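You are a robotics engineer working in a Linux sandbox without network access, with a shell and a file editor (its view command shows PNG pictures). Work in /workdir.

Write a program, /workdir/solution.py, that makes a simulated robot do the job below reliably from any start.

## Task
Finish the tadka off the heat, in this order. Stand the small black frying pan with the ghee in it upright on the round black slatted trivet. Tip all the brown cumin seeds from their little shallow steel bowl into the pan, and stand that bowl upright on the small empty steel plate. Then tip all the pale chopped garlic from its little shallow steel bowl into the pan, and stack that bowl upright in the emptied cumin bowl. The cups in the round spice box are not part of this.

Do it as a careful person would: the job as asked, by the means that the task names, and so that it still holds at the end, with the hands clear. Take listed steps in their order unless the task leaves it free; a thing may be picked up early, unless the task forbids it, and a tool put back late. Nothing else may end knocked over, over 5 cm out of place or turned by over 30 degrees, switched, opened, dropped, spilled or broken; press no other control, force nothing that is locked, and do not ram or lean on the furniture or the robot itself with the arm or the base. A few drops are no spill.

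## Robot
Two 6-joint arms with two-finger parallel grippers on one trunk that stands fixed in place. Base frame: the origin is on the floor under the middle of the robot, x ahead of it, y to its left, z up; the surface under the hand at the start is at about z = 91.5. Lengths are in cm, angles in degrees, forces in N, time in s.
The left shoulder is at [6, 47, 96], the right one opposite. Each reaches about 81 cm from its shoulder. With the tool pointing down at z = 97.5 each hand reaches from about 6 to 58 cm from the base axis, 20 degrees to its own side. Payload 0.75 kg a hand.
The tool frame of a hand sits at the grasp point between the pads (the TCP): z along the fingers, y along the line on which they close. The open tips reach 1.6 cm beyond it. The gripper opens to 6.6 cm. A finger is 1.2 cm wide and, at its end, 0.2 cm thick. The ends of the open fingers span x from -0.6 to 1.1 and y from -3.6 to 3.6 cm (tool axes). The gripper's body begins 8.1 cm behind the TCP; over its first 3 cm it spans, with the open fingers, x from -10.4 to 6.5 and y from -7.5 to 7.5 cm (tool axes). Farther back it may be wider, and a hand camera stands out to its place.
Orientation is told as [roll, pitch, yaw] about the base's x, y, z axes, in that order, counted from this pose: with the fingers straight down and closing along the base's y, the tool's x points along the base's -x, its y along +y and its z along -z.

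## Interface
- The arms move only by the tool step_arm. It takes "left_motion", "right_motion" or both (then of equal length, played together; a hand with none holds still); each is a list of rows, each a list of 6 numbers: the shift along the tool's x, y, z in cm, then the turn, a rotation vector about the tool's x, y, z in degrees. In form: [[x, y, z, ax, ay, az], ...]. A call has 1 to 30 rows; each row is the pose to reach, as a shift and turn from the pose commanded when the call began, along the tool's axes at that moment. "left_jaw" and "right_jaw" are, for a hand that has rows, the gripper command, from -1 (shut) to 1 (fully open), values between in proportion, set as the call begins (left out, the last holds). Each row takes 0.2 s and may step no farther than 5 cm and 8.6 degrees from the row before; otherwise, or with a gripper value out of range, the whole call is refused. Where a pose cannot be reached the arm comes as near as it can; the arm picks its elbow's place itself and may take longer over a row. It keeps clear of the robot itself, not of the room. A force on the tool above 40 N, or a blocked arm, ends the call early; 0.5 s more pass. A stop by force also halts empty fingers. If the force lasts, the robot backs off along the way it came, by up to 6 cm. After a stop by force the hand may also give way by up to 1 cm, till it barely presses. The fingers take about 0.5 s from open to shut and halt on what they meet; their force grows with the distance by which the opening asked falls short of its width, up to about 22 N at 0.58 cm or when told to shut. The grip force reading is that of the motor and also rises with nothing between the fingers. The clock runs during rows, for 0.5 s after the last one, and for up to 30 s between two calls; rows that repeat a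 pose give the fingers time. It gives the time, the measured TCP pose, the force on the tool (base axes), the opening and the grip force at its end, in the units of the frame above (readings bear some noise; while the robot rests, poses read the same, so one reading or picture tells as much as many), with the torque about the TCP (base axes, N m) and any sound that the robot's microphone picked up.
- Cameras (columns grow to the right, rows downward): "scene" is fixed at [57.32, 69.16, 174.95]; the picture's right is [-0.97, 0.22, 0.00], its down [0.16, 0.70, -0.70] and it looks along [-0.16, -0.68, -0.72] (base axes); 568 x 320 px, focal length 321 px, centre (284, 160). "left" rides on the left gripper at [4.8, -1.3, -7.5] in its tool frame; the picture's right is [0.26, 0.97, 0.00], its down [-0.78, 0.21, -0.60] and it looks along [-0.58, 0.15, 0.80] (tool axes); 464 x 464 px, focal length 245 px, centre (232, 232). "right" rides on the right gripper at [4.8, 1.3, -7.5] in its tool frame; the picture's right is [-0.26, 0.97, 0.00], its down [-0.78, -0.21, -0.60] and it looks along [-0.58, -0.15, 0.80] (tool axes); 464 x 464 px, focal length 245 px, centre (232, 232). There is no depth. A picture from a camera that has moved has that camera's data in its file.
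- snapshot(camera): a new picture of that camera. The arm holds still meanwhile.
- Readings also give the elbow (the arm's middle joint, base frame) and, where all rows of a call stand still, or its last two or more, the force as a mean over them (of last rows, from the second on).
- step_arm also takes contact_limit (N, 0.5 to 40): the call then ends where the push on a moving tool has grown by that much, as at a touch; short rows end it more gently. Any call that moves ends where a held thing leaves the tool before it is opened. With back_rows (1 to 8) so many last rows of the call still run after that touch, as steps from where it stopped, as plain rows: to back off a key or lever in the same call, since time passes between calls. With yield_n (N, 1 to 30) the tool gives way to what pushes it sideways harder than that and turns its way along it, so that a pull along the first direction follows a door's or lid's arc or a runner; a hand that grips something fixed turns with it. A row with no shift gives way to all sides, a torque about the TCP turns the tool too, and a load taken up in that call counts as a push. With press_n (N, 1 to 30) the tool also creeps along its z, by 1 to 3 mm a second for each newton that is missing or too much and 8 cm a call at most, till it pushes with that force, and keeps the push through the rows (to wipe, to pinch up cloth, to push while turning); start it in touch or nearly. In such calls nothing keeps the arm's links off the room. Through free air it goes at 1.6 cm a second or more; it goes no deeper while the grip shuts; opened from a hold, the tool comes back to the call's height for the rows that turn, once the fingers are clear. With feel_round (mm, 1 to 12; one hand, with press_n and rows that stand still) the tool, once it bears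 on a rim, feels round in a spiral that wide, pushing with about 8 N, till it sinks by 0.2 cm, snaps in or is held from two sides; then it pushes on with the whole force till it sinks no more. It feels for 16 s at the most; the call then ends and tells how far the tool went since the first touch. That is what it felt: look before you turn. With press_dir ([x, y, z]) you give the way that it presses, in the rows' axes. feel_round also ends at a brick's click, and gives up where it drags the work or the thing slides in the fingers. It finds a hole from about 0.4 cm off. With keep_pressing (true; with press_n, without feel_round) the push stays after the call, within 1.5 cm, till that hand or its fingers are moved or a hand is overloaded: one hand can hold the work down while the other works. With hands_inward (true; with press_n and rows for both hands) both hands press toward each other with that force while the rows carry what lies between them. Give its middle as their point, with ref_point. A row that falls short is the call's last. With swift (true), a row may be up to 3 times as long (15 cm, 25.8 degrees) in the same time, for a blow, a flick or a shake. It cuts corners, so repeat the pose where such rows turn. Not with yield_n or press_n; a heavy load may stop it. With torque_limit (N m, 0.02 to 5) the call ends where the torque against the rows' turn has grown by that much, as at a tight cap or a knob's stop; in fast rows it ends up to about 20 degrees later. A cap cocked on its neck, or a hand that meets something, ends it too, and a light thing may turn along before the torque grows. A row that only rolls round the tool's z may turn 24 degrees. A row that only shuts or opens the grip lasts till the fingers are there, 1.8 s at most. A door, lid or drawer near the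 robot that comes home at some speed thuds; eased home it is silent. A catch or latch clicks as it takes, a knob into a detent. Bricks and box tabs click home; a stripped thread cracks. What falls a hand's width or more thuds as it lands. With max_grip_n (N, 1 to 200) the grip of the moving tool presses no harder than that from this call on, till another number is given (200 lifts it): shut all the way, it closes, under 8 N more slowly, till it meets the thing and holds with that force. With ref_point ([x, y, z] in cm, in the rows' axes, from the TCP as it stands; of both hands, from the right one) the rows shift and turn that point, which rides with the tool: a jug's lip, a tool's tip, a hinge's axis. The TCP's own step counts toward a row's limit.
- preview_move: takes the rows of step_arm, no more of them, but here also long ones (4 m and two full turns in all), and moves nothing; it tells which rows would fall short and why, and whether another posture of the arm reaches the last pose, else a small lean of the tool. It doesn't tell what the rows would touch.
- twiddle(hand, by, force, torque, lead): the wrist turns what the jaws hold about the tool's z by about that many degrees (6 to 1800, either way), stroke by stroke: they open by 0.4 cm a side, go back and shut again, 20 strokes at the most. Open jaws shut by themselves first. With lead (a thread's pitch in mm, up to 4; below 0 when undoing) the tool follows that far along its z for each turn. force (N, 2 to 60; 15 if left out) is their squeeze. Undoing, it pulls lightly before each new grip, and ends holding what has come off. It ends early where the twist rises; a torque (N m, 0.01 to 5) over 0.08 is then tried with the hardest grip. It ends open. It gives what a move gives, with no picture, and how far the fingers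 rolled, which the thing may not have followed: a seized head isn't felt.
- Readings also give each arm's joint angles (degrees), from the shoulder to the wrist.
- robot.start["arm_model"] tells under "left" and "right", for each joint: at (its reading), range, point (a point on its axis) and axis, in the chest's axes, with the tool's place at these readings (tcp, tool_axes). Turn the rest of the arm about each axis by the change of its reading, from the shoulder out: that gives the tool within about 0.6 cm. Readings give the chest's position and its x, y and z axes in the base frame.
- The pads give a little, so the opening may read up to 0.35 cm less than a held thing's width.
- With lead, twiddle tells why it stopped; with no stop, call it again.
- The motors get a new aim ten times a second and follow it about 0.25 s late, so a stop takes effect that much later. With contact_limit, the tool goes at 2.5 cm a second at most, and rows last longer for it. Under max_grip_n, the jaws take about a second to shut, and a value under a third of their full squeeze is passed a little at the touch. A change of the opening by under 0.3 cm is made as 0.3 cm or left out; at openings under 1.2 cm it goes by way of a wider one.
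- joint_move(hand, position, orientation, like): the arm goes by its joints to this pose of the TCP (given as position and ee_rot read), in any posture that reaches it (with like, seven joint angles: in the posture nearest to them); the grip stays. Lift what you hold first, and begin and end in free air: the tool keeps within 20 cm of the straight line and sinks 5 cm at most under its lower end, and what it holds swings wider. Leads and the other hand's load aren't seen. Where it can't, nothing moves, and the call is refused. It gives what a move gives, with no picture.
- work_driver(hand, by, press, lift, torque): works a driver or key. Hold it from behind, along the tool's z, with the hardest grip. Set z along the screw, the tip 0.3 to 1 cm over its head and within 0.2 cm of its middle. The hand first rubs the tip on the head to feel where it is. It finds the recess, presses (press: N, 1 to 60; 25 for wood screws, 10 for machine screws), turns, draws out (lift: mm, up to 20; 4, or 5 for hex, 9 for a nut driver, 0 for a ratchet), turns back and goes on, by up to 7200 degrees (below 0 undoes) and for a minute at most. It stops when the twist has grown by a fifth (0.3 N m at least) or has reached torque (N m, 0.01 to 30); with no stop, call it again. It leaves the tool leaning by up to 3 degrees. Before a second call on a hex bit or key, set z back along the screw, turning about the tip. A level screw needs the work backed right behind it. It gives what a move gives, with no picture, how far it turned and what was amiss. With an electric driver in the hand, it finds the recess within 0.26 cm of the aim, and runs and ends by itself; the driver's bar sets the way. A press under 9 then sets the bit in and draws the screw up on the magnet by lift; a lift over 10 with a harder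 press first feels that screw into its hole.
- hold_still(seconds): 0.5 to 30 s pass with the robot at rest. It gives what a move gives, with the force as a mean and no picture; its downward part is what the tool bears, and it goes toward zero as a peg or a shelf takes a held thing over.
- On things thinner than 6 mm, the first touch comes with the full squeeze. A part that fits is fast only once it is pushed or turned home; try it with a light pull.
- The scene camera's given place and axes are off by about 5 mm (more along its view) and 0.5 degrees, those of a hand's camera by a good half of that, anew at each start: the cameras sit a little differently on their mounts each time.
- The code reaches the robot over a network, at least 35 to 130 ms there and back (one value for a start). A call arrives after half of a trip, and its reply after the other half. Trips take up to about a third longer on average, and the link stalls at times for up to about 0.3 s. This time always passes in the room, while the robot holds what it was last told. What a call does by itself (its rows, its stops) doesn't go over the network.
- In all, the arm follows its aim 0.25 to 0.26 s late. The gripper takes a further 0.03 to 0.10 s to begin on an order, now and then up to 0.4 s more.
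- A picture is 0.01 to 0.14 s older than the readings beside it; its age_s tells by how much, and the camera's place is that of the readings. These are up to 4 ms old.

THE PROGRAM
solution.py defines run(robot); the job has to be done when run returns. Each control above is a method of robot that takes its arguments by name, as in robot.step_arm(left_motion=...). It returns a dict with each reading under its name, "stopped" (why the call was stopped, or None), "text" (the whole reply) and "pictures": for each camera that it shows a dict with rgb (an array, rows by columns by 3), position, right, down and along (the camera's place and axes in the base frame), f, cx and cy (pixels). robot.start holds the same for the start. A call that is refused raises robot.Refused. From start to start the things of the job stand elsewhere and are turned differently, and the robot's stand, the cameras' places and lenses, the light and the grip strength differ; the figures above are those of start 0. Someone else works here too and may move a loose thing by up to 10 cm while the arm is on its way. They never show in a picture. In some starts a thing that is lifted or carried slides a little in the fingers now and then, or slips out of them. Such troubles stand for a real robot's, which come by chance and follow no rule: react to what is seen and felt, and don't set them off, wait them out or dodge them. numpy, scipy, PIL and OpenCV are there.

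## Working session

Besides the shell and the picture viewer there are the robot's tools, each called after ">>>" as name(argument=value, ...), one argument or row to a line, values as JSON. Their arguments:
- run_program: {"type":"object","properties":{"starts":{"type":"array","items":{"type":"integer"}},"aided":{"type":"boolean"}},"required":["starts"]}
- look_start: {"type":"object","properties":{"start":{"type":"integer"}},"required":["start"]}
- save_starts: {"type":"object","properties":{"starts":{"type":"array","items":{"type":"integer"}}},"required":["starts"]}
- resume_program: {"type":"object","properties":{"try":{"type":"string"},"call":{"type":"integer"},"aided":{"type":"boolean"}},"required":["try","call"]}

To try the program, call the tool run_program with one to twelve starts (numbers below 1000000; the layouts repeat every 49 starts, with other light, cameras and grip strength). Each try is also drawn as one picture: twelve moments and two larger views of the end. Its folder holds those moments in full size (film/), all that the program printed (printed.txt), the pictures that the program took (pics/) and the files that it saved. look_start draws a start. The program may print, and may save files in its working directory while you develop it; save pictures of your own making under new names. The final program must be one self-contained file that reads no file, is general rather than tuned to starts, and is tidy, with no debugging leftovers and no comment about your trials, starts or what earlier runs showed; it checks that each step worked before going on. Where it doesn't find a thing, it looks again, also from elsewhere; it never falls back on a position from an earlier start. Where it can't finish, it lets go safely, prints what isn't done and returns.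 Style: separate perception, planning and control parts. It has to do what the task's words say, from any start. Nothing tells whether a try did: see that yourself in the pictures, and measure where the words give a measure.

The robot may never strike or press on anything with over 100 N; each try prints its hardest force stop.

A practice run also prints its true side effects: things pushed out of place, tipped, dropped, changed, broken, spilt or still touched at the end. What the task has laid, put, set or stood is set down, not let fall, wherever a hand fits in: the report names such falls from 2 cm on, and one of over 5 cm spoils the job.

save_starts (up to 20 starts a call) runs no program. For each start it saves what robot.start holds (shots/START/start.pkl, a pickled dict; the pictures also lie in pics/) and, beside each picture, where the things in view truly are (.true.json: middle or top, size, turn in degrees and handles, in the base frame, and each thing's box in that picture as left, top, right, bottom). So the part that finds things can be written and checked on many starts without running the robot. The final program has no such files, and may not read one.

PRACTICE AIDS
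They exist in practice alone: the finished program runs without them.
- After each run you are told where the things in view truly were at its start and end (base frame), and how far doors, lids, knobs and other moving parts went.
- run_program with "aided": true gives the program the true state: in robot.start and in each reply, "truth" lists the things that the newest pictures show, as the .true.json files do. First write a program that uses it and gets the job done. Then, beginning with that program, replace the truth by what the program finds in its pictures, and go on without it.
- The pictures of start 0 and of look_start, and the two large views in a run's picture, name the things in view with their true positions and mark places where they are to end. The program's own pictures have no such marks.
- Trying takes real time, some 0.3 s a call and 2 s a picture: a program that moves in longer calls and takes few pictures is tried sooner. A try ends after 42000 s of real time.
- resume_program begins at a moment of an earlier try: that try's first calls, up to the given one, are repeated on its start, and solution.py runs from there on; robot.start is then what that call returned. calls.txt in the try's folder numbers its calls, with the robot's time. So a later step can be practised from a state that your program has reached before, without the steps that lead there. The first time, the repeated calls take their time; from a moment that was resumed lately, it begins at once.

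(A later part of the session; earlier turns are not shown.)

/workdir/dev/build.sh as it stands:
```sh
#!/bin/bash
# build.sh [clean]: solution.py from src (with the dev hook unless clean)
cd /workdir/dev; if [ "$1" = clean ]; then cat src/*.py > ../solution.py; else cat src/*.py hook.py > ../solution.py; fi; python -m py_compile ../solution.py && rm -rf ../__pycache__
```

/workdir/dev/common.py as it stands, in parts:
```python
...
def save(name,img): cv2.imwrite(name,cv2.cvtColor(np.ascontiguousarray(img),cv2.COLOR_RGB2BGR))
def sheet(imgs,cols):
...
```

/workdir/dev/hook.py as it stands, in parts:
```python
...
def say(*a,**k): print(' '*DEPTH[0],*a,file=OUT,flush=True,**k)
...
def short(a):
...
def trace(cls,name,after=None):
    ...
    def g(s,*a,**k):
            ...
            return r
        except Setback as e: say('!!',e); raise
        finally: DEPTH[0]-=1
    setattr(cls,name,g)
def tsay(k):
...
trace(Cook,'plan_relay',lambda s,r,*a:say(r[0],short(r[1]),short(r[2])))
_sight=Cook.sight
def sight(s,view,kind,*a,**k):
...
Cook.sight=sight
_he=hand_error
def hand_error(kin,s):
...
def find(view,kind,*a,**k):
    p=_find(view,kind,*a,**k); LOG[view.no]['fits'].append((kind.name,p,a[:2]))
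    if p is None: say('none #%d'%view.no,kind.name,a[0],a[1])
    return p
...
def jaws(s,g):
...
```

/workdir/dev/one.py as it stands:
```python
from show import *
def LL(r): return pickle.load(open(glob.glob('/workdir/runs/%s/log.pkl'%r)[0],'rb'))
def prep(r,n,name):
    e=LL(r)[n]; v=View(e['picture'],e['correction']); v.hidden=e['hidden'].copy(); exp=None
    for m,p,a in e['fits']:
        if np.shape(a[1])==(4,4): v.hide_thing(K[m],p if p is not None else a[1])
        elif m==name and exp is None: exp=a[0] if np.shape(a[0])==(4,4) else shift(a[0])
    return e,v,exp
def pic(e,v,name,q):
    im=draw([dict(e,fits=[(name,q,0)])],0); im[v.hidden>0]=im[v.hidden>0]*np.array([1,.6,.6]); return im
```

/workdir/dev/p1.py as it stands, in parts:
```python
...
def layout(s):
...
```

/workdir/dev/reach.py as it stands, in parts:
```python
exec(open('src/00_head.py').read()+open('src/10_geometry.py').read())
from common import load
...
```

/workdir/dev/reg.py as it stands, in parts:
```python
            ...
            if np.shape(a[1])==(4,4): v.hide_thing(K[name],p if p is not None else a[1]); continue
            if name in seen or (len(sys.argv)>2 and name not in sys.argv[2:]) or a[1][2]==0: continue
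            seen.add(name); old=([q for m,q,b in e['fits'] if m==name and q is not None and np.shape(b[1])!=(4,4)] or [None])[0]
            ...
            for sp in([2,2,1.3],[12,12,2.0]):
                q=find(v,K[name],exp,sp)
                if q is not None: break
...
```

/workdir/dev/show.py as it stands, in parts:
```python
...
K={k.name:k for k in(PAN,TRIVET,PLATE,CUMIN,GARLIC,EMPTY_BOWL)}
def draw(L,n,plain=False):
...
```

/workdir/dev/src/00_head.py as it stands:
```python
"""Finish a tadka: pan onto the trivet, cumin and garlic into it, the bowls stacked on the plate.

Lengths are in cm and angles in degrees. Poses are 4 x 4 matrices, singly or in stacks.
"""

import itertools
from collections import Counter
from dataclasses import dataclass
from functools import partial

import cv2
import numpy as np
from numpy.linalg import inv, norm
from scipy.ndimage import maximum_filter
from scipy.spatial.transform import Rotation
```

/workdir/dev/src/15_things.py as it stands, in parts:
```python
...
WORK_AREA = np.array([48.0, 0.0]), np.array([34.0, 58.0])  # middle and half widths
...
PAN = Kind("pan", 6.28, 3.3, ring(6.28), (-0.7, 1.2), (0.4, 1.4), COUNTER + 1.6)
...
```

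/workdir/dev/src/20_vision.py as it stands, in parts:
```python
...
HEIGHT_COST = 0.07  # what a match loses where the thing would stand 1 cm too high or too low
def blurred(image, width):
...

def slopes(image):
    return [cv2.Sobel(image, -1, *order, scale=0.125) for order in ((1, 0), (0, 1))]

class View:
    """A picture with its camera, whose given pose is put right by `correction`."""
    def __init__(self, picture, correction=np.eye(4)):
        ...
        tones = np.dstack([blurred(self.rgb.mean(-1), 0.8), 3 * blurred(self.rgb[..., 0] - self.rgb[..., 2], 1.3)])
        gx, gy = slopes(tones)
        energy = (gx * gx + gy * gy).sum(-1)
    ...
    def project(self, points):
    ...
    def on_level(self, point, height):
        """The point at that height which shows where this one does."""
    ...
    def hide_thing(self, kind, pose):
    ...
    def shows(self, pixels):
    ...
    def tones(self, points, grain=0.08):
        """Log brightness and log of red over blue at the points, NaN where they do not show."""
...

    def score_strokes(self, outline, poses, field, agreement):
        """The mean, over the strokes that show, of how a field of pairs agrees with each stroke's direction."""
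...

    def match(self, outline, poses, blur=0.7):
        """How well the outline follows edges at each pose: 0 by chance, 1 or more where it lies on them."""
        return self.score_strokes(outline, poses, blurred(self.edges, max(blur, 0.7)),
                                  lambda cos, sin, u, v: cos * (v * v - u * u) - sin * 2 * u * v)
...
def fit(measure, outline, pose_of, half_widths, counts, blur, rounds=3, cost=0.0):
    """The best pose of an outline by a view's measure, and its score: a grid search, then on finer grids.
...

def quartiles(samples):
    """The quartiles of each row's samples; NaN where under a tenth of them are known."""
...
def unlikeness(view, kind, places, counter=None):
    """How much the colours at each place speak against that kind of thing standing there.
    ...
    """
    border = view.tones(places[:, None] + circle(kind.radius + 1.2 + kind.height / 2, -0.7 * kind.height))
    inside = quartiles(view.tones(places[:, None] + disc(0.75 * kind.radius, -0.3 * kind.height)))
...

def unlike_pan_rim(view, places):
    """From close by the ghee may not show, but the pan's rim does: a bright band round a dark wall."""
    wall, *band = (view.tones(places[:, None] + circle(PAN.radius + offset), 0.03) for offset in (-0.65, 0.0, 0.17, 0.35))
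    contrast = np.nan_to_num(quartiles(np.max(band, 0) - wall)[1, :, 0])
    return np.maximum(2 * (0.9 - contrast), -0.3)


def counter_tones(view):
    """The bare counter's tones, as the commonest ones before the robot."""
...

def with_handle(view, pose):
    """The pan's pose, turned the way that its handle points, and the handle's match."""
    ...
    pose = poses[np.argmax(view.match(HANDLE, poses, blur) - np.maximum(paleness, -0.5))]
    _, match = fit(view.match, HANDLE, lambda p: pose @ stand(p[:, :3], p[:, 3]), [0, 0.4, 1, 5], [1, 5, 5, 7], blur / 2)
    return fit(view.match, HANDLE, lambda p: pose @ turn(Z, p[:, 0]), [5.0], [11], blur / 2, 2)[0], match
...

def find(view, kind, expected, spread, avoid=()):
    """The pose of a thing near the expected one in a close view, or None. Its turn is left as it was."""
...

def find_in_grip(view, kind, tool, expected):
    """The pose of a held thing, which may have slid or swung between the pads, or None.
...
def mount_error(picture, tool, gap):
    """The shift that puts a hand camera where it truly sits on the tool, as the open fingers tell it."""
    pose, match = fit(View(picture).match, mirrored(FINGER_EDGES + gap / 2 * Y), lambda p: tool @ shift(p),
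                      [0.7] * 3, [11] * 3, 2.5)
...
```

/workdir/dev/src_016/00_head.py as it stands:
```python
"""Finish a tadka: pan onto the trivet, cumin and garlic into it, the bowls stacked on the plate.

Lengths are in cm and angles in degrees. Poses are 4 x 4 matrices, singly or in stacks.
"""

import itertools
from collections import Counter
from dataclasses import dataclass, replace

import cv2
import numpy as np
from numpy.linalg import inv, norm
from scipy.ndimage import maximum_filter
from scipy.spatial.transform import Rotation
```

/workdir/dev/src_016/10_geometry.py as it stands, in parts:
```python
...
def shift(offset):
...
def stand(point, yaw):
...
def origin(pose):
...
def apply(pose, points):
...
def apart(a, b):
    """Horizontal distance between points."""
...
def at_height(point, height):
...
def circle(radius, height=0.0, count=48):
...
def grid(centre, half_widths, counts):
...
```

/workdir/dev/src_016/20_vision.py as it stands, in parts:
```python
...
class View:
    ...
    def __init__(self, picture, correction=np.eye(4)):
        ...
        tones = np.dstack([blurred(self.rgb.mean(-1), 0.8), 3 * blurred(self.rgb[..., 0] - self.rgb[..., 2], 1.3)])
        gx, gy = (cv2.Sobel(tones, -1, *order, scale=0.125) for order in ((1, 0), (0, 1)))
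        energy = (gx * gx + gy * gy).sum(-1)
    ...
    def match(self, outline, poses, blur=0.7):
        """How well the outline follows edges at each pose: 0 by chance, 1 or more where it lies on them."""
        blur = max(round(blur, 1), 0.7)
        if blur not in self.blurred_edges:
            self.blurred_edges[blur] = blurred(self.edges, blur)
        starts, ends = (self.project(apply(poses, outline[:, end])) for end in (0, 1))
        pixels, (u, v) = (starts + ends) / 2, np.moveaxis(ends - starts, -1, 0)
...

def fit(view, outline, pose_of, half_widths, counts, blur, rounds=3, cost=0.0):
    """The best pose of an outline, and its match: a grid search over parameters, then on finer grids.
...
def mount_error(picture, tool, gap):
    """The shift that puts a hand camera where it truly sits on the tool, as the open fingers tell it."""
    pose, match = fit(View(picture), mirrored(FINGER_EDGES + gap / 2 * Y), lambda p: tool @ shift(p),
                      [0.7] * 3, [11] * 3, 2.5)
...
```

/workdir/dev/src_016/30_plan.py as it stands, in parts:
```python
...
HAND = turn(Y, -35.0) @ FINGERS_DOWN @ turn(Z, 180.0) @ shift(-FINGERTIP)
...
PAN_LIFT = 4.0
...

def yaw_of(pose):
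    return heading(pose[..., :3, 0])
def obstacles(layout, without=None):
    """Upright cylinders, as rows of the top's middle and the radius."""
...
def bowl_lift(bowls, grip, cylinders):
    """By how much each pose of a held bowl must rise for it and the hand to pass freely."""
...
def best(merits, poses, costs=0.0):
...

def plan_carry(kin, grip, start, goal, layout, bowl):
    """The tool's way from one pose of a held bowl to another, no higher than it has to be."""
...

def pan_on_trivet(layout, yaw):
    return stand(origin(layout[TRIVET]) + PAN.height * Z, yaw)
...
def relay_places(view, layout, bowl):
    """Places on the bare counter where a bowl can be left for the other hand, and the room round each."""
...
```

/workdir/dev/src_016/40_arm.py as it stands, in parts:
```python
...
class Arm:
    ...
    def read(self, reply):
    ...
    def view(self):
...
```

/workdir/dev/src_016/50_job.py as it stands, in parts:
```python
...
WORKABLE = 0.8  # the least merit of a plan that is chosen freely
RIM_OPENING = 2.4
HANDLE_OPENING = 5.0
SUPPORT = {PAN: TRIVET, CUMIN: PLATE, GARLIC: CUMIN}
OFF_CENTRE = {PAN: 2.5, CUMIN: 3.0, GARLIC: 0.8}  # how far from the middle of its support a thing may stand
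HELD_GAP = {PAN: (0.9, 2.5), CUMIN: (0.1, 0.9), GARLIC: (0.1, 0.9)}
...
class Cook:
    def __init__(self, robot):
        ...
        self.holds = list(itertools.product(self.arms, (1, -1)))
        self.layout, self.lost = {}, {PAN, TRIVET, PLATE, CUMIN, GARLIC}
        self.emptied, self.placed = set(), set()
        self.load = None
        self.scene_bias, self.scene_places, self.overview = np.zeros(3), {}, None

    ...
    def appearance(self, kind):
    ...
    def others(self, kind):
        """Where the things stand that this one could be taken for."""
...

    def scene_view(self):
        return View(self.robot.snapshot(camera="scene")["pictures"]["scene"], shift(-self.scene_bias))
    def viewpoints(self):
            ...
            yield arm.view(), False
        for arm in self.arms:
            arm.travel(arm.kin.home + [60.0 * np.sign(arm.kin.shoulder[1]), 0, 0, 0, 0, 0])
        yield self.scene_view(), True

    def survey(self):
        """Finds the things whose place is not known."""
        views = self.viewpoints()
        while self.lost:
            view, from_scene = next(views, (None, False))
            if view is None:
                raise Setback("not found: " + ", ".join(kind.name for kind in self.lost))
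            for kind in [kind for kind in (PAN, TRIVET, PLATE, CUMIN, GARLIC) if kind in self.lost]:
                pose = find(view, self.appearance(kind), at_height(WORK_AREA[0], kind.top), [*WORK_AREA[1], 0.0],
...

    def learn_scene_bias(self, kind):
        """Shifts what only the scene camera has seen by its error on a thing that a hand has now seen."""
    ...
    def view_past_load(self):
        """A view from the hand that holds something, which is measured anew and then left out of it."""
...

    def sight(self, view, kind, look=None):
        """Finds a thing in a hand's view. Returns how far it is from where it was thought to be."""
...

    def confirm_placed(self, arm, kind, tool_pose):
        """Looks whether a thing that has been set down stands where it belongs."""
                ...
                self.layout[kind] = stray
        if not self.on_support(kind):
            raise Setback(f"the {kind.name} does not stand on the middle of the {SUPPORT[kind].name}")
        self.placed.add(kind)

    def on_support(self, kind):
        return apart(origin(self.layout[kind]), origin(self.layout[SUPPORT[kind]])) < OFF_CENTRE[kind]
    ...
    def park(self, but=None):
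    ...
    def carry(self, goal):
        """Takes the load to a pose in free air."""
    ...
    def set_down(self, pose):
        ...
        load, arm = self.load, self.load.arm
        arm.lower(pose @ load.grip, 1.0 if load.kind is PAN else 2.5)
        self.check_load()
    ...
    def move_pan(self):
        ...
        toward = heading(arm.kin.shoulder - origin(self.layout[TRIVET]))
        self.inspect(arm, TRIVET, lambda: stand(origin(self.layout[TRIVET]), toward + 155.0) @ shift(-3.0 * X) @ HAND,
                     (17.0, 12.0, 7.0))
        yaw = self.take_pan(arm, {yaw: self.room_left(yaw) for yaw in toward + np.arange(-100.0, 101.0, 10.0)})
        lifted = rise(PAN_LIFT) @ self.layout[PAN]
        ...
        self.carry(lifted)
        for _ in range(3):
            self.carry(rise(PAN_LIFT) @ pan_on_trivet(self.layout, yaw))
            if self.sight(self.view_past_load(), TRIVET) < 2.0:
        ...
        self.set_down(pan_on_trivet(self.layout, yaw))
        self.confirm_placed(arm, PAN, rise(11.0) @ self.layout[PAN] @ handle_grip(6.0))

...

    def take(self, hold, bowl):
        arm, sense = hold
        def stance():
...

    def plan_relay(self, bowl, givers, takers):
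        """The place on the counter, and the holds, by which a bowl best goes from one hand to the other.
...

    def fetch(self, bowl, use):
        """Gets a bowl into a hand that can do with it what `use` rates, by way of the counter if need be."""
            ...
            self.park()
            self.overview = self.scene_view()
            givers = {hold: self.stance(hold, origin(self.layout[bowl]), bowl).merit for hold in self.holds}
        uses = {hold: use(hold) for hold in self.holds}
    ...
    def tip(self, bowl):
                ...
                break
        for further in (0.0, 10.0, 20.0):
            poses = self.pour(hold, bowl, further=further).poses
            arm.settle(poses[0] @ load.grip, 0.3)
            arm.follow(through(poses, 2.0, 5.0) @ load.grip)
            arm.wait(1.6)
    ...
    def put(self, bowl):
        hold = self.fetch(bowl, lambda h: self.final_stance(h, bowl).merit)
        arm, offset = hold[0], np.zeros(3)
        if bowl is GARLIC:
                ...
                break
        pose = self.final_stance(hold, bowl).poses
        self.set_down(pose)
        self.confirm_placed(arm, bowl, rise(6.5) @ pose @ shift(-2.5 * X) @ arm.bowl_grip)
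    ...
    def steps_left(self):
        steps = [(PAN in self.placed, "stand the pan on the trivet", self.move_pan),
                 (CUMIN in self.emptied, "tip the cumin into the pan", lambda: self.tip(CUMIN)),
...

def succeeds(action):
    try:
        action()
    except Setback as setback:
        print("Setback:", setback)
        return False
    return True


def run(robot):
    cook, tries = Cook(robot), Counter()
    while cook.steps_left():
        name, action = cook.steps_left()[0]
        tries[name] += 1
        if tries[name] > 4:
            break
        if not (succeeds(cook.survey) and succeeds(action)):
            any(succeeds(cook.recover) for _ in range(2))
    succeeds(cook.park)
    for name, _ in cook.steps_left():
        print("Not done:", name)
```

View /workdir/dev/a.png

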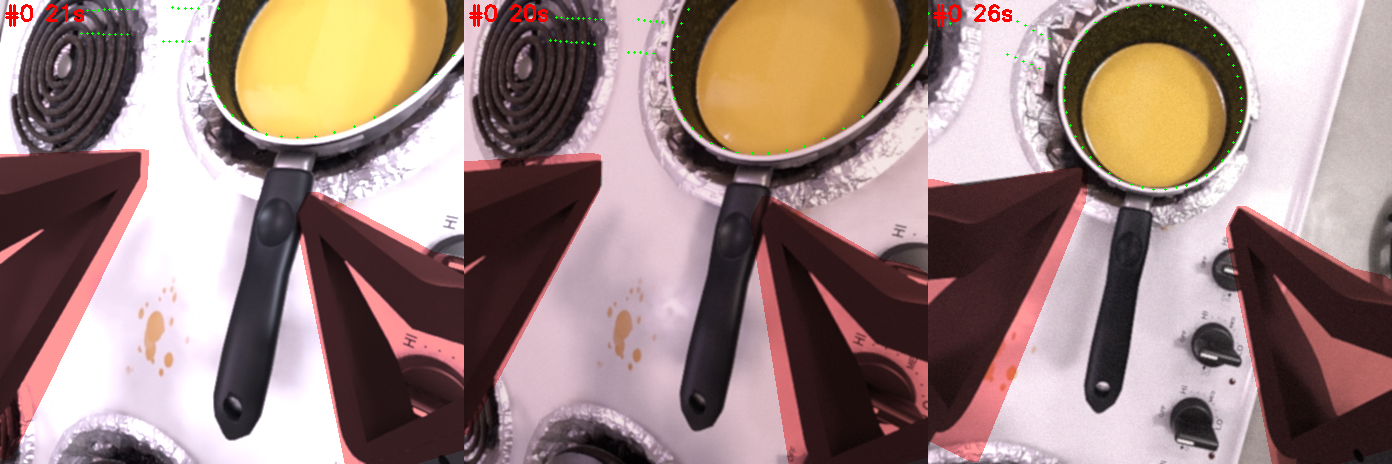

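```bash
cd /workdir/dev; python - <<'E'
from sub import *
old=open('src_016/20_vision.py').read()
m=old[old.index('    def match(self, outline'):old.index('def quartiles(')]
m=m.replace('''        blur = max(round(blur, 1), 0.7)
        if blur not in self.blurred_edges:
            self.blurred_edges[blur] = blurred(self.edges, blur)
''','').replace('self.blurred_edges[blur]','blurred(self.edges, max(blur, 0.7))')
cut('src/20_vision.py','    def score_strokes(','def quartiles(',m)
sub('src/20_vision.py','gx, gy = slopes(tones)','gx, gy = (cv2.Sobel(tones, -1, *order, scale=0.125) for order in ((1, 0), (0, 1)))')
cut('src/20_vision.py','def slopes(','class View:','')
cut('src/20_vision.py','def unlike_pan_rim(','def counter_tones(','''def unlike_pan_rim(view, places):
    """From close by the ghee may not show, but the pan's rim does: a bright band round a dark wall."""
    wall, *band = (view.tones(places[:, None] + circle(PAN.radius + out), 0.03) for out in (-0.65, 0.0, 0.17, 0.35))
    contrast = np.nan_to_num(quartiles(np.max(band, 0) - wall)[2, :, 0])
    return 2 * np.maximum(1.15 - contrast, 0.0)


''')
sub('src/20_vision.py','''    border = view.tones(places[:, None] + circle(kind.radius + 1.2''','''    if kind is PAN and counter is None:
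        return unlike_pan_rim(view, places)
    border = view.tones(places[:, None] + circle(kind.radius + 1.2''')
cut('src/20_vision.py','def with_handle(','def find_in_grip(',old[old.index('def with_handle('):old.index('def find(view')]+'''def candidates(view, kind, middle, spread, avoid, counter):
    """The few places within `spread` of `middle` where a coarse search makes the thing most likely."""
    resolution = view.resolution(middle)
    step = float(np.clip(3.0 / resolution, 0.3, 0.8))
    steps = [step, step, min(step * view.focal / resolution / kind.radius, 0.9)]
    counts = np.ceil(2 * np.asarray(spread) / steps).astype(int) + 1
    places = grid(middle, spread, counts)
    matches = np.concatenate([view.match(kind.outline[::2], shift(part), 0.55 * step * resolution)
                              for part in np.array_split(places, len(places) // 4000 + 1)])
    matches -= HEIGHT_COST * (places[:, 2] - middle[2]) ** 2
    peaks = matches == maximum_filter(matches.reshape(counts), (5, 5, 3)).ravel()
    for other in avoid:
        peaks &= apart(places, other) > 4.0
    peaks = np.flatnonzero(peaks)[np.argsort(-matches[peaks])[:80]]
    if len(peaks) == 0:
        return []
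    promise = matches[peaks] - unlikeness(view, kind, places[peaks], counter) / 2
    return places[peaks[np.argsort(-promise)[:4]]]


def find(view, kind, expected, spread, avoid=(), counter=None, handle=False):
    """The thing's pose within `spread` (along x, y and z) of the expected one, or None.

    With `handle`, that must show too, and tells how the thing is turned.
    """
    middle, found = origin(expected), []
    for place in candidates(view, kind, middle, spread, avoid, counter):
        axes = np.array([X, Y, view.on_level(place, place[2] + 1.0) - place])
        pose, score = fit(view, kind.outline, lambda p: shift(place - middle + p @ axes) @ expected,
                          [0.8, 0.8, min(spread[2], 0.6)], [13, 13, 7 if spread[2] else 1],
                          0.08 * view.resolution(middle))
        if handle:
            pose, score = with_handle(view, pose)
        score -= unlikeness(view, kind, origin(pose)[None], counter)[0]
        if score > 0.6:
            found.append((score - HEIGHT_COST * (origin(pose)[2] - middle[2]) ** 2, pose))
    return max(found, key=lambda pair: pair[0], default=(0.0, None))[1]


def search(view, kind, avoid):
    """The pose of a thing that may stand anywhere in the work area, or None."""
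    return find(view, kind, shift(at_height(WORK_AREA[0], kind.top)), [*WORK_AREA[1], 0.0], avoid,
                counter_tones(view), handle=kind is PAN)


''')
s=open('src/20_vision.py').read()
s=s.replace('fit(view.match, ','fit(view, ').replace('fit(View(picture).match,','fit(View(picture),')
open('src/20_vision.py','w').write(s)
sub('src/00_head.py','from functools import partial\n','')
sub('reg.py',"q=find(v,K[name],exp,sp)","q=find(v,K[name],exp,sp,handle=name=='pan' and e['gap']>6)")
sub('reg.py',"            if name in seen or","            if name in('trivet','plate') and e['gap']>6 and e['fits'][0][0]!=name and e['fits'][0][1] is not None: v.hide_thing(K[e['fits'][0][0]],e['fits'][0][1])\n            if name in seen or")
E
(python reg.py '01[126]_*' pan trivet plate 2>&1 | tail -45) & (python scenetest.py 0 40 2>&1 | tail -3); wait
```

```text
[(16, 'garlic bowl', 'none'), (23, 'garlic bowl', 'none'), (26, 'plate', 'none')] [0, -1, 1, 1, -2, 0, 1, -1, -2, 1, -2, 0, 0, 0, 2, 0, 2, -1, -1, 0, 0, -2, 0, 0, -2, -1, 0, -1, 0, 1, 0, -1, -1, 0, 1, 1, 0, -1, -1, -1]
011_start0 #16 pan gap 6.59 old [39.76  7.45 96.24] new [40.05  7.23 95.62] true [40.12  6.36 96.5 ] 2
011_start0 #27 pan gap 0.42 old [39.23  6.67 96.22] new [39.86  9.07 97.83] true [40.12  6.36 96.5 ] 12
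012_start1 #3 trivet gap 6.6 old [32.46 17.2  91.75] new [32.29 17.7  92.78] true [31.4 15.6 93.3] 2
012_start1 #7 pan gap 6.6 old [61.97 12.22 96.18] new [61.98 11.67 95.63] true [62.9  12.69 96.4 ] 2
012_start16 #8 pan gap 6.6 old [62.08 17.7  95.93] new [62.06 17.27 95.49] true [62.9  17.69 96.4 ] 2
012_start16 #10 pan gap 6.6 old [62.08 17.43 95.27] new [62.06 18.17 96.31] true [62.9  17.69 96.4 ] 2
012_start16 #35 pan gap 0.52 old [28.92  9.76 97.26] new [31.06 10.13 96.05] true [30.28 11.48 96.5 ] 2
012_start19 #17 trivet gap 6.59 old [49.39  7.3  92.06] new [49.87  7.1  93.53] true [48.5  7.4 93.3] 2
012_start4 #25 pan gap 0.43 old [41.6  18.83 95.61] new [42.37 18.04 96.75] true [41.92 16.73 96.5 ] 2
016_start1 #3 trivet gap 6.6 old [32.46 17.18 91.78] new [32.31 17.69 92.78] true [31.4 15.6 93.3] 2
016_start1 #7 pan gap 6.6 old [61.96 12.29 96.92] new [62.01 11.67 96.3 ] true [62.9  12.69 96.4 ] 2
016_start1 #25 pan gap 0.6 old None new [34.78 14.48 96.64] true [32.93 15.31 96.5 ] 2
016_start1 #32 pan gap 0.4 old None new [34.88 14.57 96.55] true [32.93 15.31 96.5 ] 2
016_start1 #39 pan gap 0.56 old None new [34.88 14.47 96.48] true [32.93 15.31 96.5 ] 2
016_start1 #46 pan gap 0.54 old None new [34.97 14.49 96.48] true [32.93 15.31 96.5 ] 2
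016_start19 #13 trivet gap 1.92 old None new None true [48.4  7.5 93.3] 12
016_start23 #18 pan gap 0.46 old [34.16 12.37 93.86] new [34.28 12.72 97.1 ] true [34.41 11.2  96.5 ] 2
016_start23 #20 plate gap 0.32 old [ 28.61 -12.68  90.83] new [ 27.87 -13.13  93.63] true [ 28.   -13.5   93.05] 2
016_start23 #29 pan gap 0.51 old [34.   11.48 96.44] new None true [27.  27.7 94.7] 12
016_start26 #9 pan gap 6.59 old [67.33 12.04 95.95] new [66.99 12.29 96.43] true [67.9  12.69 96.4 ] 2
016_start34 #17 pan gap 0.46 old [26.02 -4.29 99.27] new [28.67 -1.88 96.35] true [28.48 -2.02 96.5 ] 2
016_start34 #18 pan gap 0.46 old [25.25 -3.96 98.72] new [28.74 -1.75 96.25] true [28.48 -2.02 96.5 ] 2
016_start4 #13 trivet gap 1.52 old [43.32 16.59 92.62] new [42.91 16.57 93.31] true [42.4 16.3 93.3] 2
016_start4 #14 trivet gap 6.59 old [42.55 17.1  91.89] new [42.93 16.92 93.2 ] true [42.6 16.4 93.3] 2
same 179 time 32.41067814826965
```

```bash
cd /workdir/dev; python - <<'E'
from one import *
for r,n,name,held in(('016_start23',18,'pan','cumin bowl'),('016_start1',25,'pan','cumin bowl'),('016_start19',22,'trivet','pan')):
    e,v,exp=prep(r,n,name); H=[p for m,p,a in e['fits'] if np.shape(a[1])==(4,4)][0]; H=stand(origin(H),yaw_of(H))
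    print(r,e['side'],name)
    for up in((4.5,7) if held!='pan' else (7.3,)):
        print(' rim above target',up,' cols: sideways -10..10')
        for back in((0,3,5,7,9) if held!='pan' else (-4,0,4,8)):
            row=[]
            for side in range(-10,11,2):
                T=H@shift([back,-side,-up]); row.append(v.shows(v.project(apply(T,K[name].outline[:48,0]))).mean())
            print('  ',back,(np.array(row)*100).astype(int))
E
```

```text
016_start23 right pan
 rim above target 4.5  cols: sideways -10..10
   0 [29 39 37 33 29 27 50 27 20 16 16]
   3 [37 37 50 50 47 54 64 60 22 12 12]
   5 [43 45 60 47 43 41 47 43 20 18 18]
   7 [47 43 50 43 43 39 35 35 18 18 20]
   9 [39 45 50 43 39 35 33 31 25 22 27]
 rim above target 7  cols: sideways -10..10
   0 [45 39 33 27 22 16  0 22 22 20 16]
   3 [47 50 45 43 43 41 50 54 52 35 27]
   5 [54 60 56 54 54 54 58 60 62 35 22]
   7 [66 72 66 64 50 47 45 41 43 29 22]
   9 [58 79 66 54 47 43 37 35 35 29 22]
016_start1 left pan
 rim above target 4.5  cols: sideways -10..10
   0 [20 20 25 45 54 39 35 37 43 47 39]
   3 [39 37 47 64 68 60 56 54 56 62 50]
   5 [27 29 41 60 66 66 64 66 64 64 60]
   7 [31 29 39 47 50 50 56 62 70 81 70]
   9 [33 33 43 39 43 43 50 56 70 56 47]
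 rim above target 7  cols: sideways -10..10
   0 [22 27 43 37 33 25 31 33 39 47 56]
   3 [41 50 58 60 58 50 52 50 52 58 68]
   5 [50 64 66 64 64 62 62 62 62 66 83]
   7 [37 58 60 62 68 70 70 72 79 91 91]
   9 [ 39  50  50  47  52  54  62  70  85 100  85]
016_start19 left trivet
 rim above target 7.3  cols: sideways -10..10
   -4 [41 37 27 18 20 20 25 29 25 20 16]
   0 [22 25 25 25 22 22 25 25  6  2  6]
   4 [16 20 22 18 20 25 25 14 10 10  2]
   8 [25 18 18 18 18 22 27 25 20 20 18]
```

```bash
cd /workdir/dev; python - <<'E'
from sub import *
J='src/50_job.py'
sub(J,'''        self.scene_bias, self.scene_places, self.overview = np.zeros(3), {}, None''','''        self.scene_bias, self.scene_places, self.overviews = np.zeros(3), {}, []''')
cut(J,'    def scene_view(self):','    def learn_scene_bias(','''    def overview(self, arm=None):
        """A wide view from a hand or else from the scene camera, which is kept for finding bare counter."""
        picture = None if arm else self.robot.snapshot(camera="scene")["pictures"]["scene"]
        self.overviews.insert(0, arm.view() if arm else View(picture, shift(-self.scene_bias)))
        return self.overviews[0]

    def viewpoints(self):
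        """Views of the work area from ever more places, and whether each is the scene camera's."""
        self.park()
        yield self.overview(), True
        for y, arm in itertools.product((26.0, 0.0), self.arms):
            place = np.array([30.0, y * np.sign(arm.kin.shoulder[1]), COUNTER + 24.0])
            self.park(but=arm)
            arm.travel(arm.kin.inverse(stand(place, heading(place - arm.kin.shoulder) + 20.0) @ HAND))
            yield self.overview(arm), False
        for arm in self.arms:
            arm.travel(arm.kin.home + [60.0 * np.sign(arm.kin.shoulder[1]), 0, 0, 0, 0, 0])
        yield self.overview(), True

    def survey(self):
        """Finds the things whose place is not known."""
        views = self.viewpoints()
        while self.lost:
            view, from_scene = next(views, (None, False))
            if view is None:
                raise Setback("not found: " + ", ".join(kind.name for kind in self.lost))
            for kind in [kind for kind in THINGS if kind in self.lost]:
                pose = search(view, self.appearance(kind), self.others(kind))
                if pose is not None:
                    self.layout[kind] = pose
                    self.lost.remove(kind)
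                    if from_scene:
                        self.scene_places[kind] = origin(pose) + self.scene_bias
        if HOB not in self.layout:
            self.layout[HOB] = shift(at_height(origin(self.layout[PAN]), HOB.top))
            self.scene_places[HOB] = origin(self.layout[HOB])
        self.placed = set(filter(self.on_support, self.placed))

''')
sub(J,"self.layout, self.lost = {}, {PAN, TRIVET, PLATE, CUMIN, GARLIC}","self.layout, self.lost = {}, set(THINGS)")
sub(J,"SUPPORT = {PAN","THINGS = PAN, TRIVET, PLATE, CUMIN, GARLIC\nSUPPORT = {PAN")
sub(J,"OFF_CENTRE = {","BASE = {PAN: TRIVET, CUMIN: PLATE, GARLIC: PLATE}\nOFF_CENTRE = {")
cut(J,'    def sight(self, view','    def on_support(','''    def spot(self, view, kind):
        """A thing's pose as a hand's view shows it, at or near its last known place."""
        for spread in ([2.0, 2.0, 1.3], [12.0, 12.0, 1.8]):
            pose = find(view, self.appearance(kind), self.layout[kind], spread, self.others(kind),
                        handle=kind is PAN and not self.load)
            if pose is not None:
                return pose
        self.lost.add(kind)
        raise Setback(f"the {kind.name} is not where it was")

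    def locate(self, arm, kind, seen):
        """Notes where a thing is, with what stands on it, and returns how far that is from where it was thought.

        Its height is known, so the height at which it is seen corrects that of the hand.
        """
        change = origin(seen) - origin(self.layout[kind])
        arm.kin.height_error = np.clip(arm.kin.height_error + change[2], -3.5, 3.5)
        change[2] = 0.0
        self.layout[kind] = stand(origin(self.layout[kind]) + change, yaw_of(seen))
        for rider in self.placed:
            if BASE[rider] is kind:
                self.layout[rider] = shift(change) @ self.layout[rider]
        return norm(change)

    def sight(self, arm, view, kind):
        return self.locate(arm, kind, self.spot(view, kind))

    def sight_on_base(self, arm, view, kind):
        """Like `sight`, for a thing on the trivet or the plate, which tells its height better than it does itself."""
        before, seen = origin(self.layout[kind]), self.spot(view, kind)
        view.hide_thing(kind, seen)
        base = self.spot(view, BASE[kind])
        place = view.on_level(origin(seen), before[2] + origin(base)[2] - origin(self.layout[BASE[kind]])[2])
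        self.locate(arm, BASE[kind], base)
        self.layout[kind] = stand(at_height(place, before[2]), yaw_of(seen))
        return apart(place, before)

    def descend(self, arm, kind, tool_pose, heights):
        """Comes down over a thing in stages and returns a sighting of it from each, or None if it is not there."""
        sightings = []
        for height in heights:
            goal = arm.kin.within_reach(rise(height) @ tool_pose())
            if not sightings and apart(origin(goal), origin(arm.pose)) > 8.0:
                arm.travel(arm.kin.inverse(goal))
            arm.settle(goal, 0.5)
            if self.sight(arm, arm.view(), kind) > 4.0:
                return None
            sightings.append((arm.reading, apply(inv(arm.pose), origin(self.layout[kind]))))
        return sightings

    def inspect(self, arm, kind, tool_pose, heights):
        """Finds a thing from close by, and learns the errors of the hand's pose from the sightings.

        `tool_pose` gives, from the layout as it then is, the pose that the heights count from.
        """
        self.park(but=arm)
        if arm.gap < FULL_GAP - 0.3:
            arm.jaws(FULL_GAP)
        for tolerance in (0.2, 0.25, 0.35, 0.5, 0.5):
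            sightings = self.descend(arm, kind, tool_pose, heights)
            if sightings:
                change, disagreement = hand_error(arm.kin, sightings)
                if disagreement < tolerance and norm(rotation_vector(arm.kin.skew @ change)) < 11.0:
                    break
        else:
            raise Setback(f"the {kind.name} does not stay in one place")
        arm.kin.skew = arm.kin.skew @ change
        self.locate(arm, kind, stand(apply(arm.pose, sightings[-1][1]), yaw_of(self.layout[kind])))
        self.learn_scene_bias(kind)

    def close_in(self, kind, look_pose, sight):
        """Brings the load beside a thing and looks past it, until two looks agree on where the thing is.

        `look_pose` gives the load's pose, from the layout as it then is, for a first and for a later look.
        """
        for looks in range(5):
            self.carry(look_pose(looks == 0))
            if sight(self.load.arm, self.view_past_load(), kind) < 0.9 and looks > 0:
                return
        raise Setback(f"the {kind.name} does not stay in one place")

    def confirm_placed(self, arm, kind, tool_pose):
        """Looks whether a thing that has been set down stands where it belongs."""
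        arm.jaws(FULL_GAP)
        arm.move(arm.kin.within_reach(tool_pose))
        view = arm.view()
        self.sight_on_base(arm, view, kind)
        if kind is GARLIC:
            place = origin(self.layout[kind])
            stray = find(view, EMPTY_BOWL, shift(at_height(place, kind.top)), [10.0, 10.0, 1.0], [place])
            if stray is not None:
                self.layout[kind] = shift(at_height(origin(stray), kind.top))
        self.check_support(kind)
        self.placed.add(kind)

    def check_support(self, kind):
        if not self.on_support(kind):
            raise Setback(f"the {kind.name} does not stand on the middle of the {SUPPORT[kind].name}")

''')
sub(J,"1.0 if load.kind is PAN else 2.5)","0.1 if load.kind is PAN else 2.5)")
sub(J,'''        for arm in self.arms:
            if arm.gap < 2.2:
                arm.jaws(arm.gap + 2.0)
''','''        for arm in self.arms:
            if arm.gap < 2.2:
                arm.jaws(arm.gap + 2.0)

    def let_go(self):
        """The last resort where a thing cannot be put back: sets it down on whatever is under it."""
        if self.load:
            place, kind = origin(self.load.pose), self.load.kind
            cylinders = obstacles(self.layout, kind)
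            floor = cylinders[apart(cylinders, place) < cylinders[:, 3] + kind.radius, 2].max(initial=COUNTER)
            self.set_down(stand(at_height(place, floor + kind.height), yaw_of(self.load.pose)))
''')
cut(J,'''        for _ in range(3):
            self.carry(rise(PAN_LIFT) @ pan_on_trivet''','''        self.confirm_placed(arm, PAN''','''        self.close_in(TRIVET, lambda _: short_of(lifted, rise(PAN_LIFT) @ pan_on_trivet(self.layout, yaw)), self.sight)
        self.carry(rise(PAN_LIFT) @ pan_on_trivet(self.layout, yaw))
        self.aim_at(TRIVET)
        self.set_down(pan_on_trivet(self.layout, yaw))
''')
sub(J,'''    def confirm_placed(''','''    def aim_at(self, kind):
        """A last look at a thing from right over it, where the load may well hide too much of it."""
        seen = find(self.view_past_load(), kind, self.layout[kind], [1.0, 1.0, 0.6])
        if seen is not None:
            self.locate(self.load.arm, kind, seen)

    def confirm_placed(''')
cut(J,'    def plan_relay(','    def fetch(','''    def relay_options(self, view, bowl, givers, takers):
        start = origin(self.load.pose if self.load else self.layout[bowl])
        for place, room in zip(*relay_places(view, self.layout, bowl)):
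            merits = {hold: self.stance(hold, place, bowl).merit for hold in self.holds}
            giver, taker = (max(group, key=lambda h: min(group[h], merits[h])) for group in (givers, takers))
            merit = min(givers[giver], merits[giver], merits[taker], takers[taker])
            if merit > 0:
                yield merit + 0.3 * room - 0.02 * apart(place, start), place, giver, taker

    def plan_relay(self, bowl, givers, takers):
        """The place on the counter, and the holds, by which a bowl best goes from one hand to the other.

        `givers` and `takers` map holds to the merit of what they have to do before and after.
        """
        new_views = () if self.load else (view for view, _ in self.viewpoints())
        for view in itertools.chain(list(self.overviews), new_views):
            options = list(self.relay_options(view, bowl, givers, takers))
            if options:
                return max(options, key=lambda option: option[0])[1:]
        raise Setback(f"no place to pass the {bowl.name} on")

''')
sub(J,"            self.overview = self.scene_view()\n","            self.overview()\n")
cut(J,'''        for _ in range(3):
            self.carry(self.pour(hold, bowl).poses[0])''','''        for further in''','''        self.close_in(PAN, lambda first: self.beside(PAN, self.pour(hold, bowl).poses[0], first), self.sight)
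        if not self.on_support(PAN):
            self.sight_on_base(arm, self.view_past_load(), PAN)
            self.check_support(PAN)
''')
sub(J,"            arm.settle(poses[0] @ load.grip, 0.3)\n","            self.carry(poses[0])\n")
cut(J,'''        arm, offset = hold[0], np.zeros(3)''','''        pose = self.final_stance(hold, bowl).poses
        self.set_down''','''        arm, support = hold[0], SUPPORT[bowl]
        self.close_in(support, lambda first: self.beside(support, self.final_stance(hold, bowl).poses, first),
                      self.sight if support is PLATE else self.sight_on_base)
        if support is CUMIN:
            self.check_support(CUMIN)
        self.carry(rise(2.6) @ self.final_stance(hold, bowl).poses)
        self.aim_at(PLATE)
''')
sub(J,'''    def take(self, hold''','''    def beside(self, kind, next_pose, far):
        load = self.load
        target = stand(origin(self.layout[kind]), yaw_of(next_pose))
        return plan_look(load.arm.kin, load.grip, target, 7.0 if far else 5.5, self.layout, load.kind).poses

    def take(self, hold''')
cut(J,'def succeeds(',None,'''def succeeds(action):
    try:
        action()
    except (Setback, ValueError) as setback:
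        print("Setback:", setback)
        return False
    return True


def run(robot):
    cook, tries = Cook(robot), Counter()
    while cook.steps_left():
        name, action = cook.steps_left()[0]
        tries[name] += 1
        if tries[name] > MOST_TRIES:
            break
        if not succeeds(action):
            if not any(map(succeeds, (cook.recover, cook.recover, cook.let_go))):
                break
    if not cook.load:
        succeeds(cook.park)
    for name, _ in cook.steps_left():
        print("Not done:", name)
''')
sub(J,'''        steps = [(PAN in self.placed,''','''        steps = [(not self.lost, "find the things", self.survey),
                 (PAN in self.placed,''')
sub(J,"RIM_OPENING = 2.4","MOST_TRIES = 5\nRIM_OPENING = 2.4")
sub(J,'''        self.placed = set(filter(self.on_support, self.placed))
''','''        self.placed = set(filter(self.on_support, self.placed))
''')
sub(J,'''        if not self.on_support(kind):
            raise Setback(f"the {kind.name} does not stand on''','''        if not self.on_support(kind):
            self.placed.discard(kind)
            raise Setback(f"the {kind.name} does not stand on''')
P='src/30_plan.py'
sub(P,'''def plan_carry(''','''def plan_look(kin, grip, target, distance, layout, bowl):
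    """The pose of a held bowl, back from a target, to its side and over it, at which the camera sees past it."""
    turns = np.arange(-30.0, 31.0, 10.0)
    bowls = target @ turn(Z, turns) @ shift(distance * np.array([-1.0, -np.sign(origin(grip)[1]), 1.0]))
    bowls = np.array([kin.within_reach(pose, 2.0) for pose in bowls @ grip]) @ inv(grip)
    lifts = bowl_lift(bowls, grip, obstacles(layout, bowl))
    bowls = rise(lifts) @ bowls
    return best(kin.slack(bowls[:, None] @ grip).clip(max=1.0), bowls, np.abs(turns) / 60 + lifts / 4)


def plan_carry(''')
sub(P,'''def pan_on_trivet(''','''def short_of(start, goal, distance=12.0):
    """The pose on the way that is so far from the goal."""
    poses = line(start, goal, 0.5)
    return poses[np.argmin(np.abs(apart(origin(poses), origin(goal)) - distance))]


def pan_on_trivet(''')
H='hook.py'
cut(H,'_sight=Cook.sight','_he=hand_error','''_spot=Cook.spot
def spot(s,view,kind):
    r=_spot(s,view,kind); say('sight #%d'%view.no,kind.name,short(r),'moved %.1f'%apart(origin(r),origin(s.layout[kind])),'vis %.0f'%(100*view.shows(view.project(apply(r,kind.outline[:48,0]))).mean()),tsay(kind)); return r
Cook.spot=spot
trace(Cook,'aim_at',lambda s,r,k:say('=',short(s.layout[k])))
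''')
sub(H,"say('none #%d'%view.no,kind.name,a[0],a[1])","say('none #%d'%view.no,kind.name,origin(a[0]),np.array(a[1]))")
sub(H,"        except Setback as e: say('!!',e); raise","        except Setback as e: say('!!',e); raise\n        except ValueError: say('!!',traceback.format_exc()); raise")
E
grep -n "def plan_pour" -A3 src/30_plan.py; ./build.sh; python -c "import ast;ast.parse(open('/workdir/solution.py').read())"; python -m pyflakes ../solution.py 2>&1 | head; python - <<'E'
from one import *
L=LL('016_start26'); e=L[19]; v=View(e['picture'],e['correction'])
st=pickle.load(open('/workdir/shots/26/start.pkl','rb'))
lay={PAN:stand([39.8,14.8,96.6],125),TRIVET:shift([39.4,14.3,93.3]),PLATE:shift([44.3,-12.8,93]),CUMIN:shift([44.3,-35.6,93.7]),GARLIC:shift([39.6,36.2,93.7]),HOB:shift([67.9,12.7,92.8])}
for n in (19,3):
    e=L[n]; v=View(e['picture'],e['correction']); v.hidden=e['hidden']
    pl,room=relay_places(v,lay,CUMIN); print(n,len(pl),[tuple(p[:2].round().astype(int).tolist()) for p in pl][:40])
E
```

```text
88:def plan_pour(kin, grip, sense, layout, bowl, last_tilt=125.0):
89-    """The poses of a held bowl as it tips about its lip, low over the pan."""
90-    pan, tilts = origin(layout[PAN]), np.r_[0.0, 25.0, np.linspace(50.0, last_tilt, 7)]
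91-    aside = -np.sign(origin(grip)[1])
python3.13: No module named pyflakes
19 46 [(33, -2), (33, 0), (36, -2), (36, 0), (46, 0), (48, 0), (50, -24), (53, -24), (55, -24), (55, -22), (58, -24), (58, -22), (58, -19), (58, -17), (58, -14), (58, -12), (60, -24), (60, -22), (60, -19), (60, -17), (60, -14), (60, -12), (63, -24), (63, -22), (63, -19), (63, -17), (63, -14), (63, -12), (65, -24), (65, -22), (65, -19), (65, -17), (65, -14), (65, -12), (67, -19), (67, -17), (67, -14), (67, -12), (70, -17), (70, -14)]
3 1 [(33, 0)]
```

```bash
cd /workdir/dev; python - <<'E'
from one import *
L=LL('016_start26')
print([(m,None if p is None else origin(p)) for m,p,a in L[2]['fits']+L[3]['fits']])
save('a.png',sheet([cv2.resize(draw(L,3),None,fx=1.3,fy=1.3)],1))
st=pickle.load(open('/workdir/shots/26/start.pkl','rb'))
class R: start=st
c=Cook(R); c.layout={PAN:stand([39.8,14.8,96.6],125),TRIVET:shift([39.4,14.3,93.3]),PLATE:shift([44.3,-12.8,93]),CUMIN:shift([44.3,-35.6,93.7]),GARLIC:shift([39.6,36.2,93.7]),HOB:shift([67.9,12.7,92.8])}
for p in([33,-2],[36,-2],[36,0],[46,0],[48,0]): print(p,[round(c.stance(h,np.array(p+[93.7]),CUMIN).merit,1) for h in c.holds])
print([round(c.pour(h,CUMIN).merit,1) for h in c.holds])
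E
```

```text
[('pan', array([67.02, 14.1 , 96.02])), ('trivet', array([38.6 , 14.28, 93.3 ])), ('plate', None), ('cumin bowl', array([ 43.8 , -35.02,  93.7 ])), ('garlic bowl', array([38.6 , 36.63, 93.7 ])), ('plate', array([41.68, -6.98, 93.  ]))]
[33, -2] [np.float64(2.5), np.float64(2.5), np.float64(2.5), np.float64(2.5)]
[36, -2] [np.float64(2.5), np.float64(1.4), np.float64(2.5), np.float64(2.5)]
[36, 0] [np.float64(2.5), np.float64(1.3), np.float64(2.5), np.float64(2.5)]
[46, 0] [np.float64(1.5), np.float64(0.4), np.float64(2.5), np.float64(1.8)]
[48, 0] [np.float64(1.4), np.float64(0.4), np.float64(2.5), np.float64(2.5)]
[2.5, 2.5, np.float64(-0.9), np.float64(-4.3)]
```

View /workdir/dev/a.png

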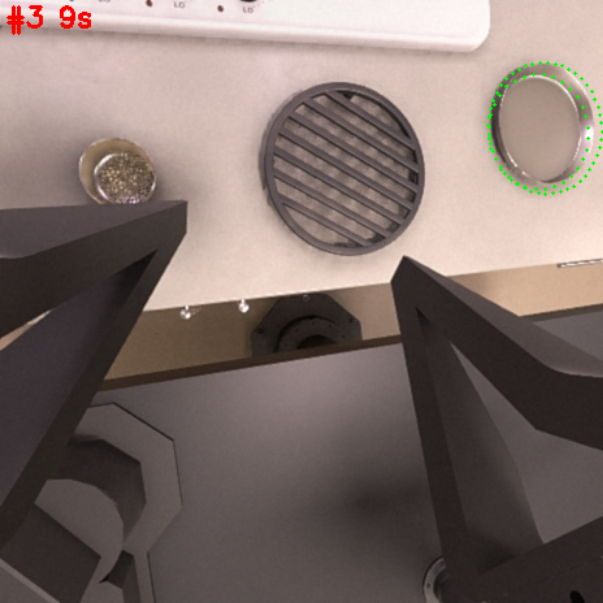

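```bash
cd /workdir/dev; python - <<'E'
from sub import *
J='src/50_job.py'
cut(J,'    def overview(self','    def learn_scene_bias(','''    def overview(self):
        """A view from the scene camera, which is also kept for finding bare counter."""
        self.overviews.insert(0, View(self.robot.snapshot(camera="scene")["pictures"]["scene"], shift(-self.scene_bias)))
        return self.overviews[0]

    def viewpoints(self):
        """Views of the work area from ever more places, each with the arm that took it, if one did."""
        self.park()
        yield self.overview(), None
        for arm in self.arms:
            arm.travel(arm.kin.home + [60.0 * np.sign(arm.kin.shoulder[1]), 0, 0, 0, 0, 0])
        yield self.overview(), None
        for y, arm in itertools.product((26.0, 0.0), self.arms):
            self.park(but=arm)
            arm.travel(arm.kin.inverse(hover(arm.kin, [33.0, y * np.sign(arm.kin.shoulder[1]), COUNTER + 24.0])))
            yield arm.view(), arm

    def survey(self):
        """Finds the things whose place is not known."""
        views = self.viewpoints()
        while self.lost:
            view, arm = next(views, (None, None))
            if view is None:
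                raise Setback("not found: " + ", ".join(kind.name for kind in self.lost))
            for kind in [kind for kind in THINGS if kind in self.lost]:
                pose = search(view, self.appearance(kind), self.others(kind))
                if pose is None:
                    continue
                self.layout[kind] = stand(at_height(origin(pose), kind.top), yaw_of(pose))
                self.lost.remove(kind)
                if arm:
                    self.look_over(arm, kind)
                else:
                    self.scene_places[kind] = origin(pose) + self.scene_bias
        if HOB not in self.layout:
            self.layout[HOB] = shift(at_height(origin(self.layout[PAN]), HOB.top))
            self.scene_places[HOB] = origin(self.layout[HOB])
        self.placed = set(filter(self.on_support, self.placed))

''')
sub(J,'''    def close_in(''','''    def look_over(self, arm, kind):
        self.inspect(arm, kind, lambda: hover(arm.kin, origin(self.layout[kind])), (17.0, 12.0, 7.0))

    def close_in(''')
sub(J,'''        self.inspect(arm, TRIVET, lambda: stand(origin(self.layout[TRIVET]), toward + 155.0) @ shift(-3.0 * X) @ HAND,
                     (17.0, 12.0, 7.0))
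''','''        self.look_over(arm, TRIVET)
''')
sub(J,'''< 0.9 and looks > 0:
                return
''','''< 0.9 and looks > 0:
                return self.learn_scene_bias(kind)
''')
sub('src/30_plan.py','''def yaw_of(''','''def hover(kin, place):
    """The tool's pose for looking down on a place. The hand is turned a little, to keep its wrist from lying straight."""
    side = np.sign(kin.shoulder[1])
    return stand(place, heading(place - kin.shoulder) - 25.0 * side) @ shift(-3.0 * X) @ HAND


def yaw_of(''')
E
python - <<'E'
from env import *
st=pickle.load(open('/workdir/shots/26/start.pkl','rb'))
class R: start=st
c=Cook(R)
for a in c.arms:
    k=a.kin
    for y in(26,0):
        p=hover(k,[33.,y*np.sign(k.shoulder[1]),COUNTER+24]); print(a.side,y,k.slack(p[None]).round(1),k.inverse(p).round(0))
E
./build.sh
```

```text
left 26 8.4 [ -20.  105.   91.  -24.   78. -137.]
left 0 4.9 [ -51.   67.   50.  -19.   78. -146.]
right 26 8.4 [ 20. 105.  91.  24.  78. 137.]
right 0 4.9 [ 51.  67.  50.  19.  78. 146.]
```

```bash
cd /workdir/dev; python - <<'E'
from sub import *
sub('src/30_plan.py','''"""The tool's pose for looking down on a place. The hand is turned a little, to keep its wrist from lying straight."""''','''"""The tool's pose for looking down on a place, turned a little since the wrist cannot roll to dead ahead."""''')
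E
./build.sh; cat > names.py <<'E'
import ast,builtins,sys
t=ast.parse(open('/workdir/solution.py').read())
defined={n.id for n in ast.walk(t) if isinstance(n,ast.Name) and isinstance(n.ctx,ast.Store)}|{n.name for n in ast.walk(t) if isinstance(n,(ast.FunctionDef,ast.ClassDef,ast.ExceptHandler))}|{n.arg for n in ast.walk(t) if isinstance(n,ast.arg)}|{(a.asname or a.name) for n in ast.walk(t) if isinstance(n,(ast.Import,ast.ImportFrom)) for a in n.names}|set(dir(builtins))
used={n.id for n in ast.walk(t) if isinstance(n,ast.Name) and isinstance(n.ctx,ast.Load)}
attrs={n.attr for n in ast.walk(t) if isinstance(n,ast.Attribute)}
funcs={n.name for n in ast.walk(t) if isinstance(n,ast.FunctionDef)}
selfattrs={n.attr for n in ast.walk(t) if isinstance(n,ast.Attribute) and isinstance(n.value,ast.Name) and n.value.id in('self','cook') and isinstance(n.ctx,ast.Load)}
stored={n.attr for n in ast.walk(t) if isinstance(n,ast.Attribute) and isinstance(n.ctx,ast.Store)}
print('undefined',used-defined,'| unused',(defined-used-attrs-set(dir(builtins)))-{None},'| bad attrs',selfattrs-funcs-stored-defined)
E
python names.py
```

```text
undefined set() | unused {'__getattr__', '_', 'time'} | bad attrs set()
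```

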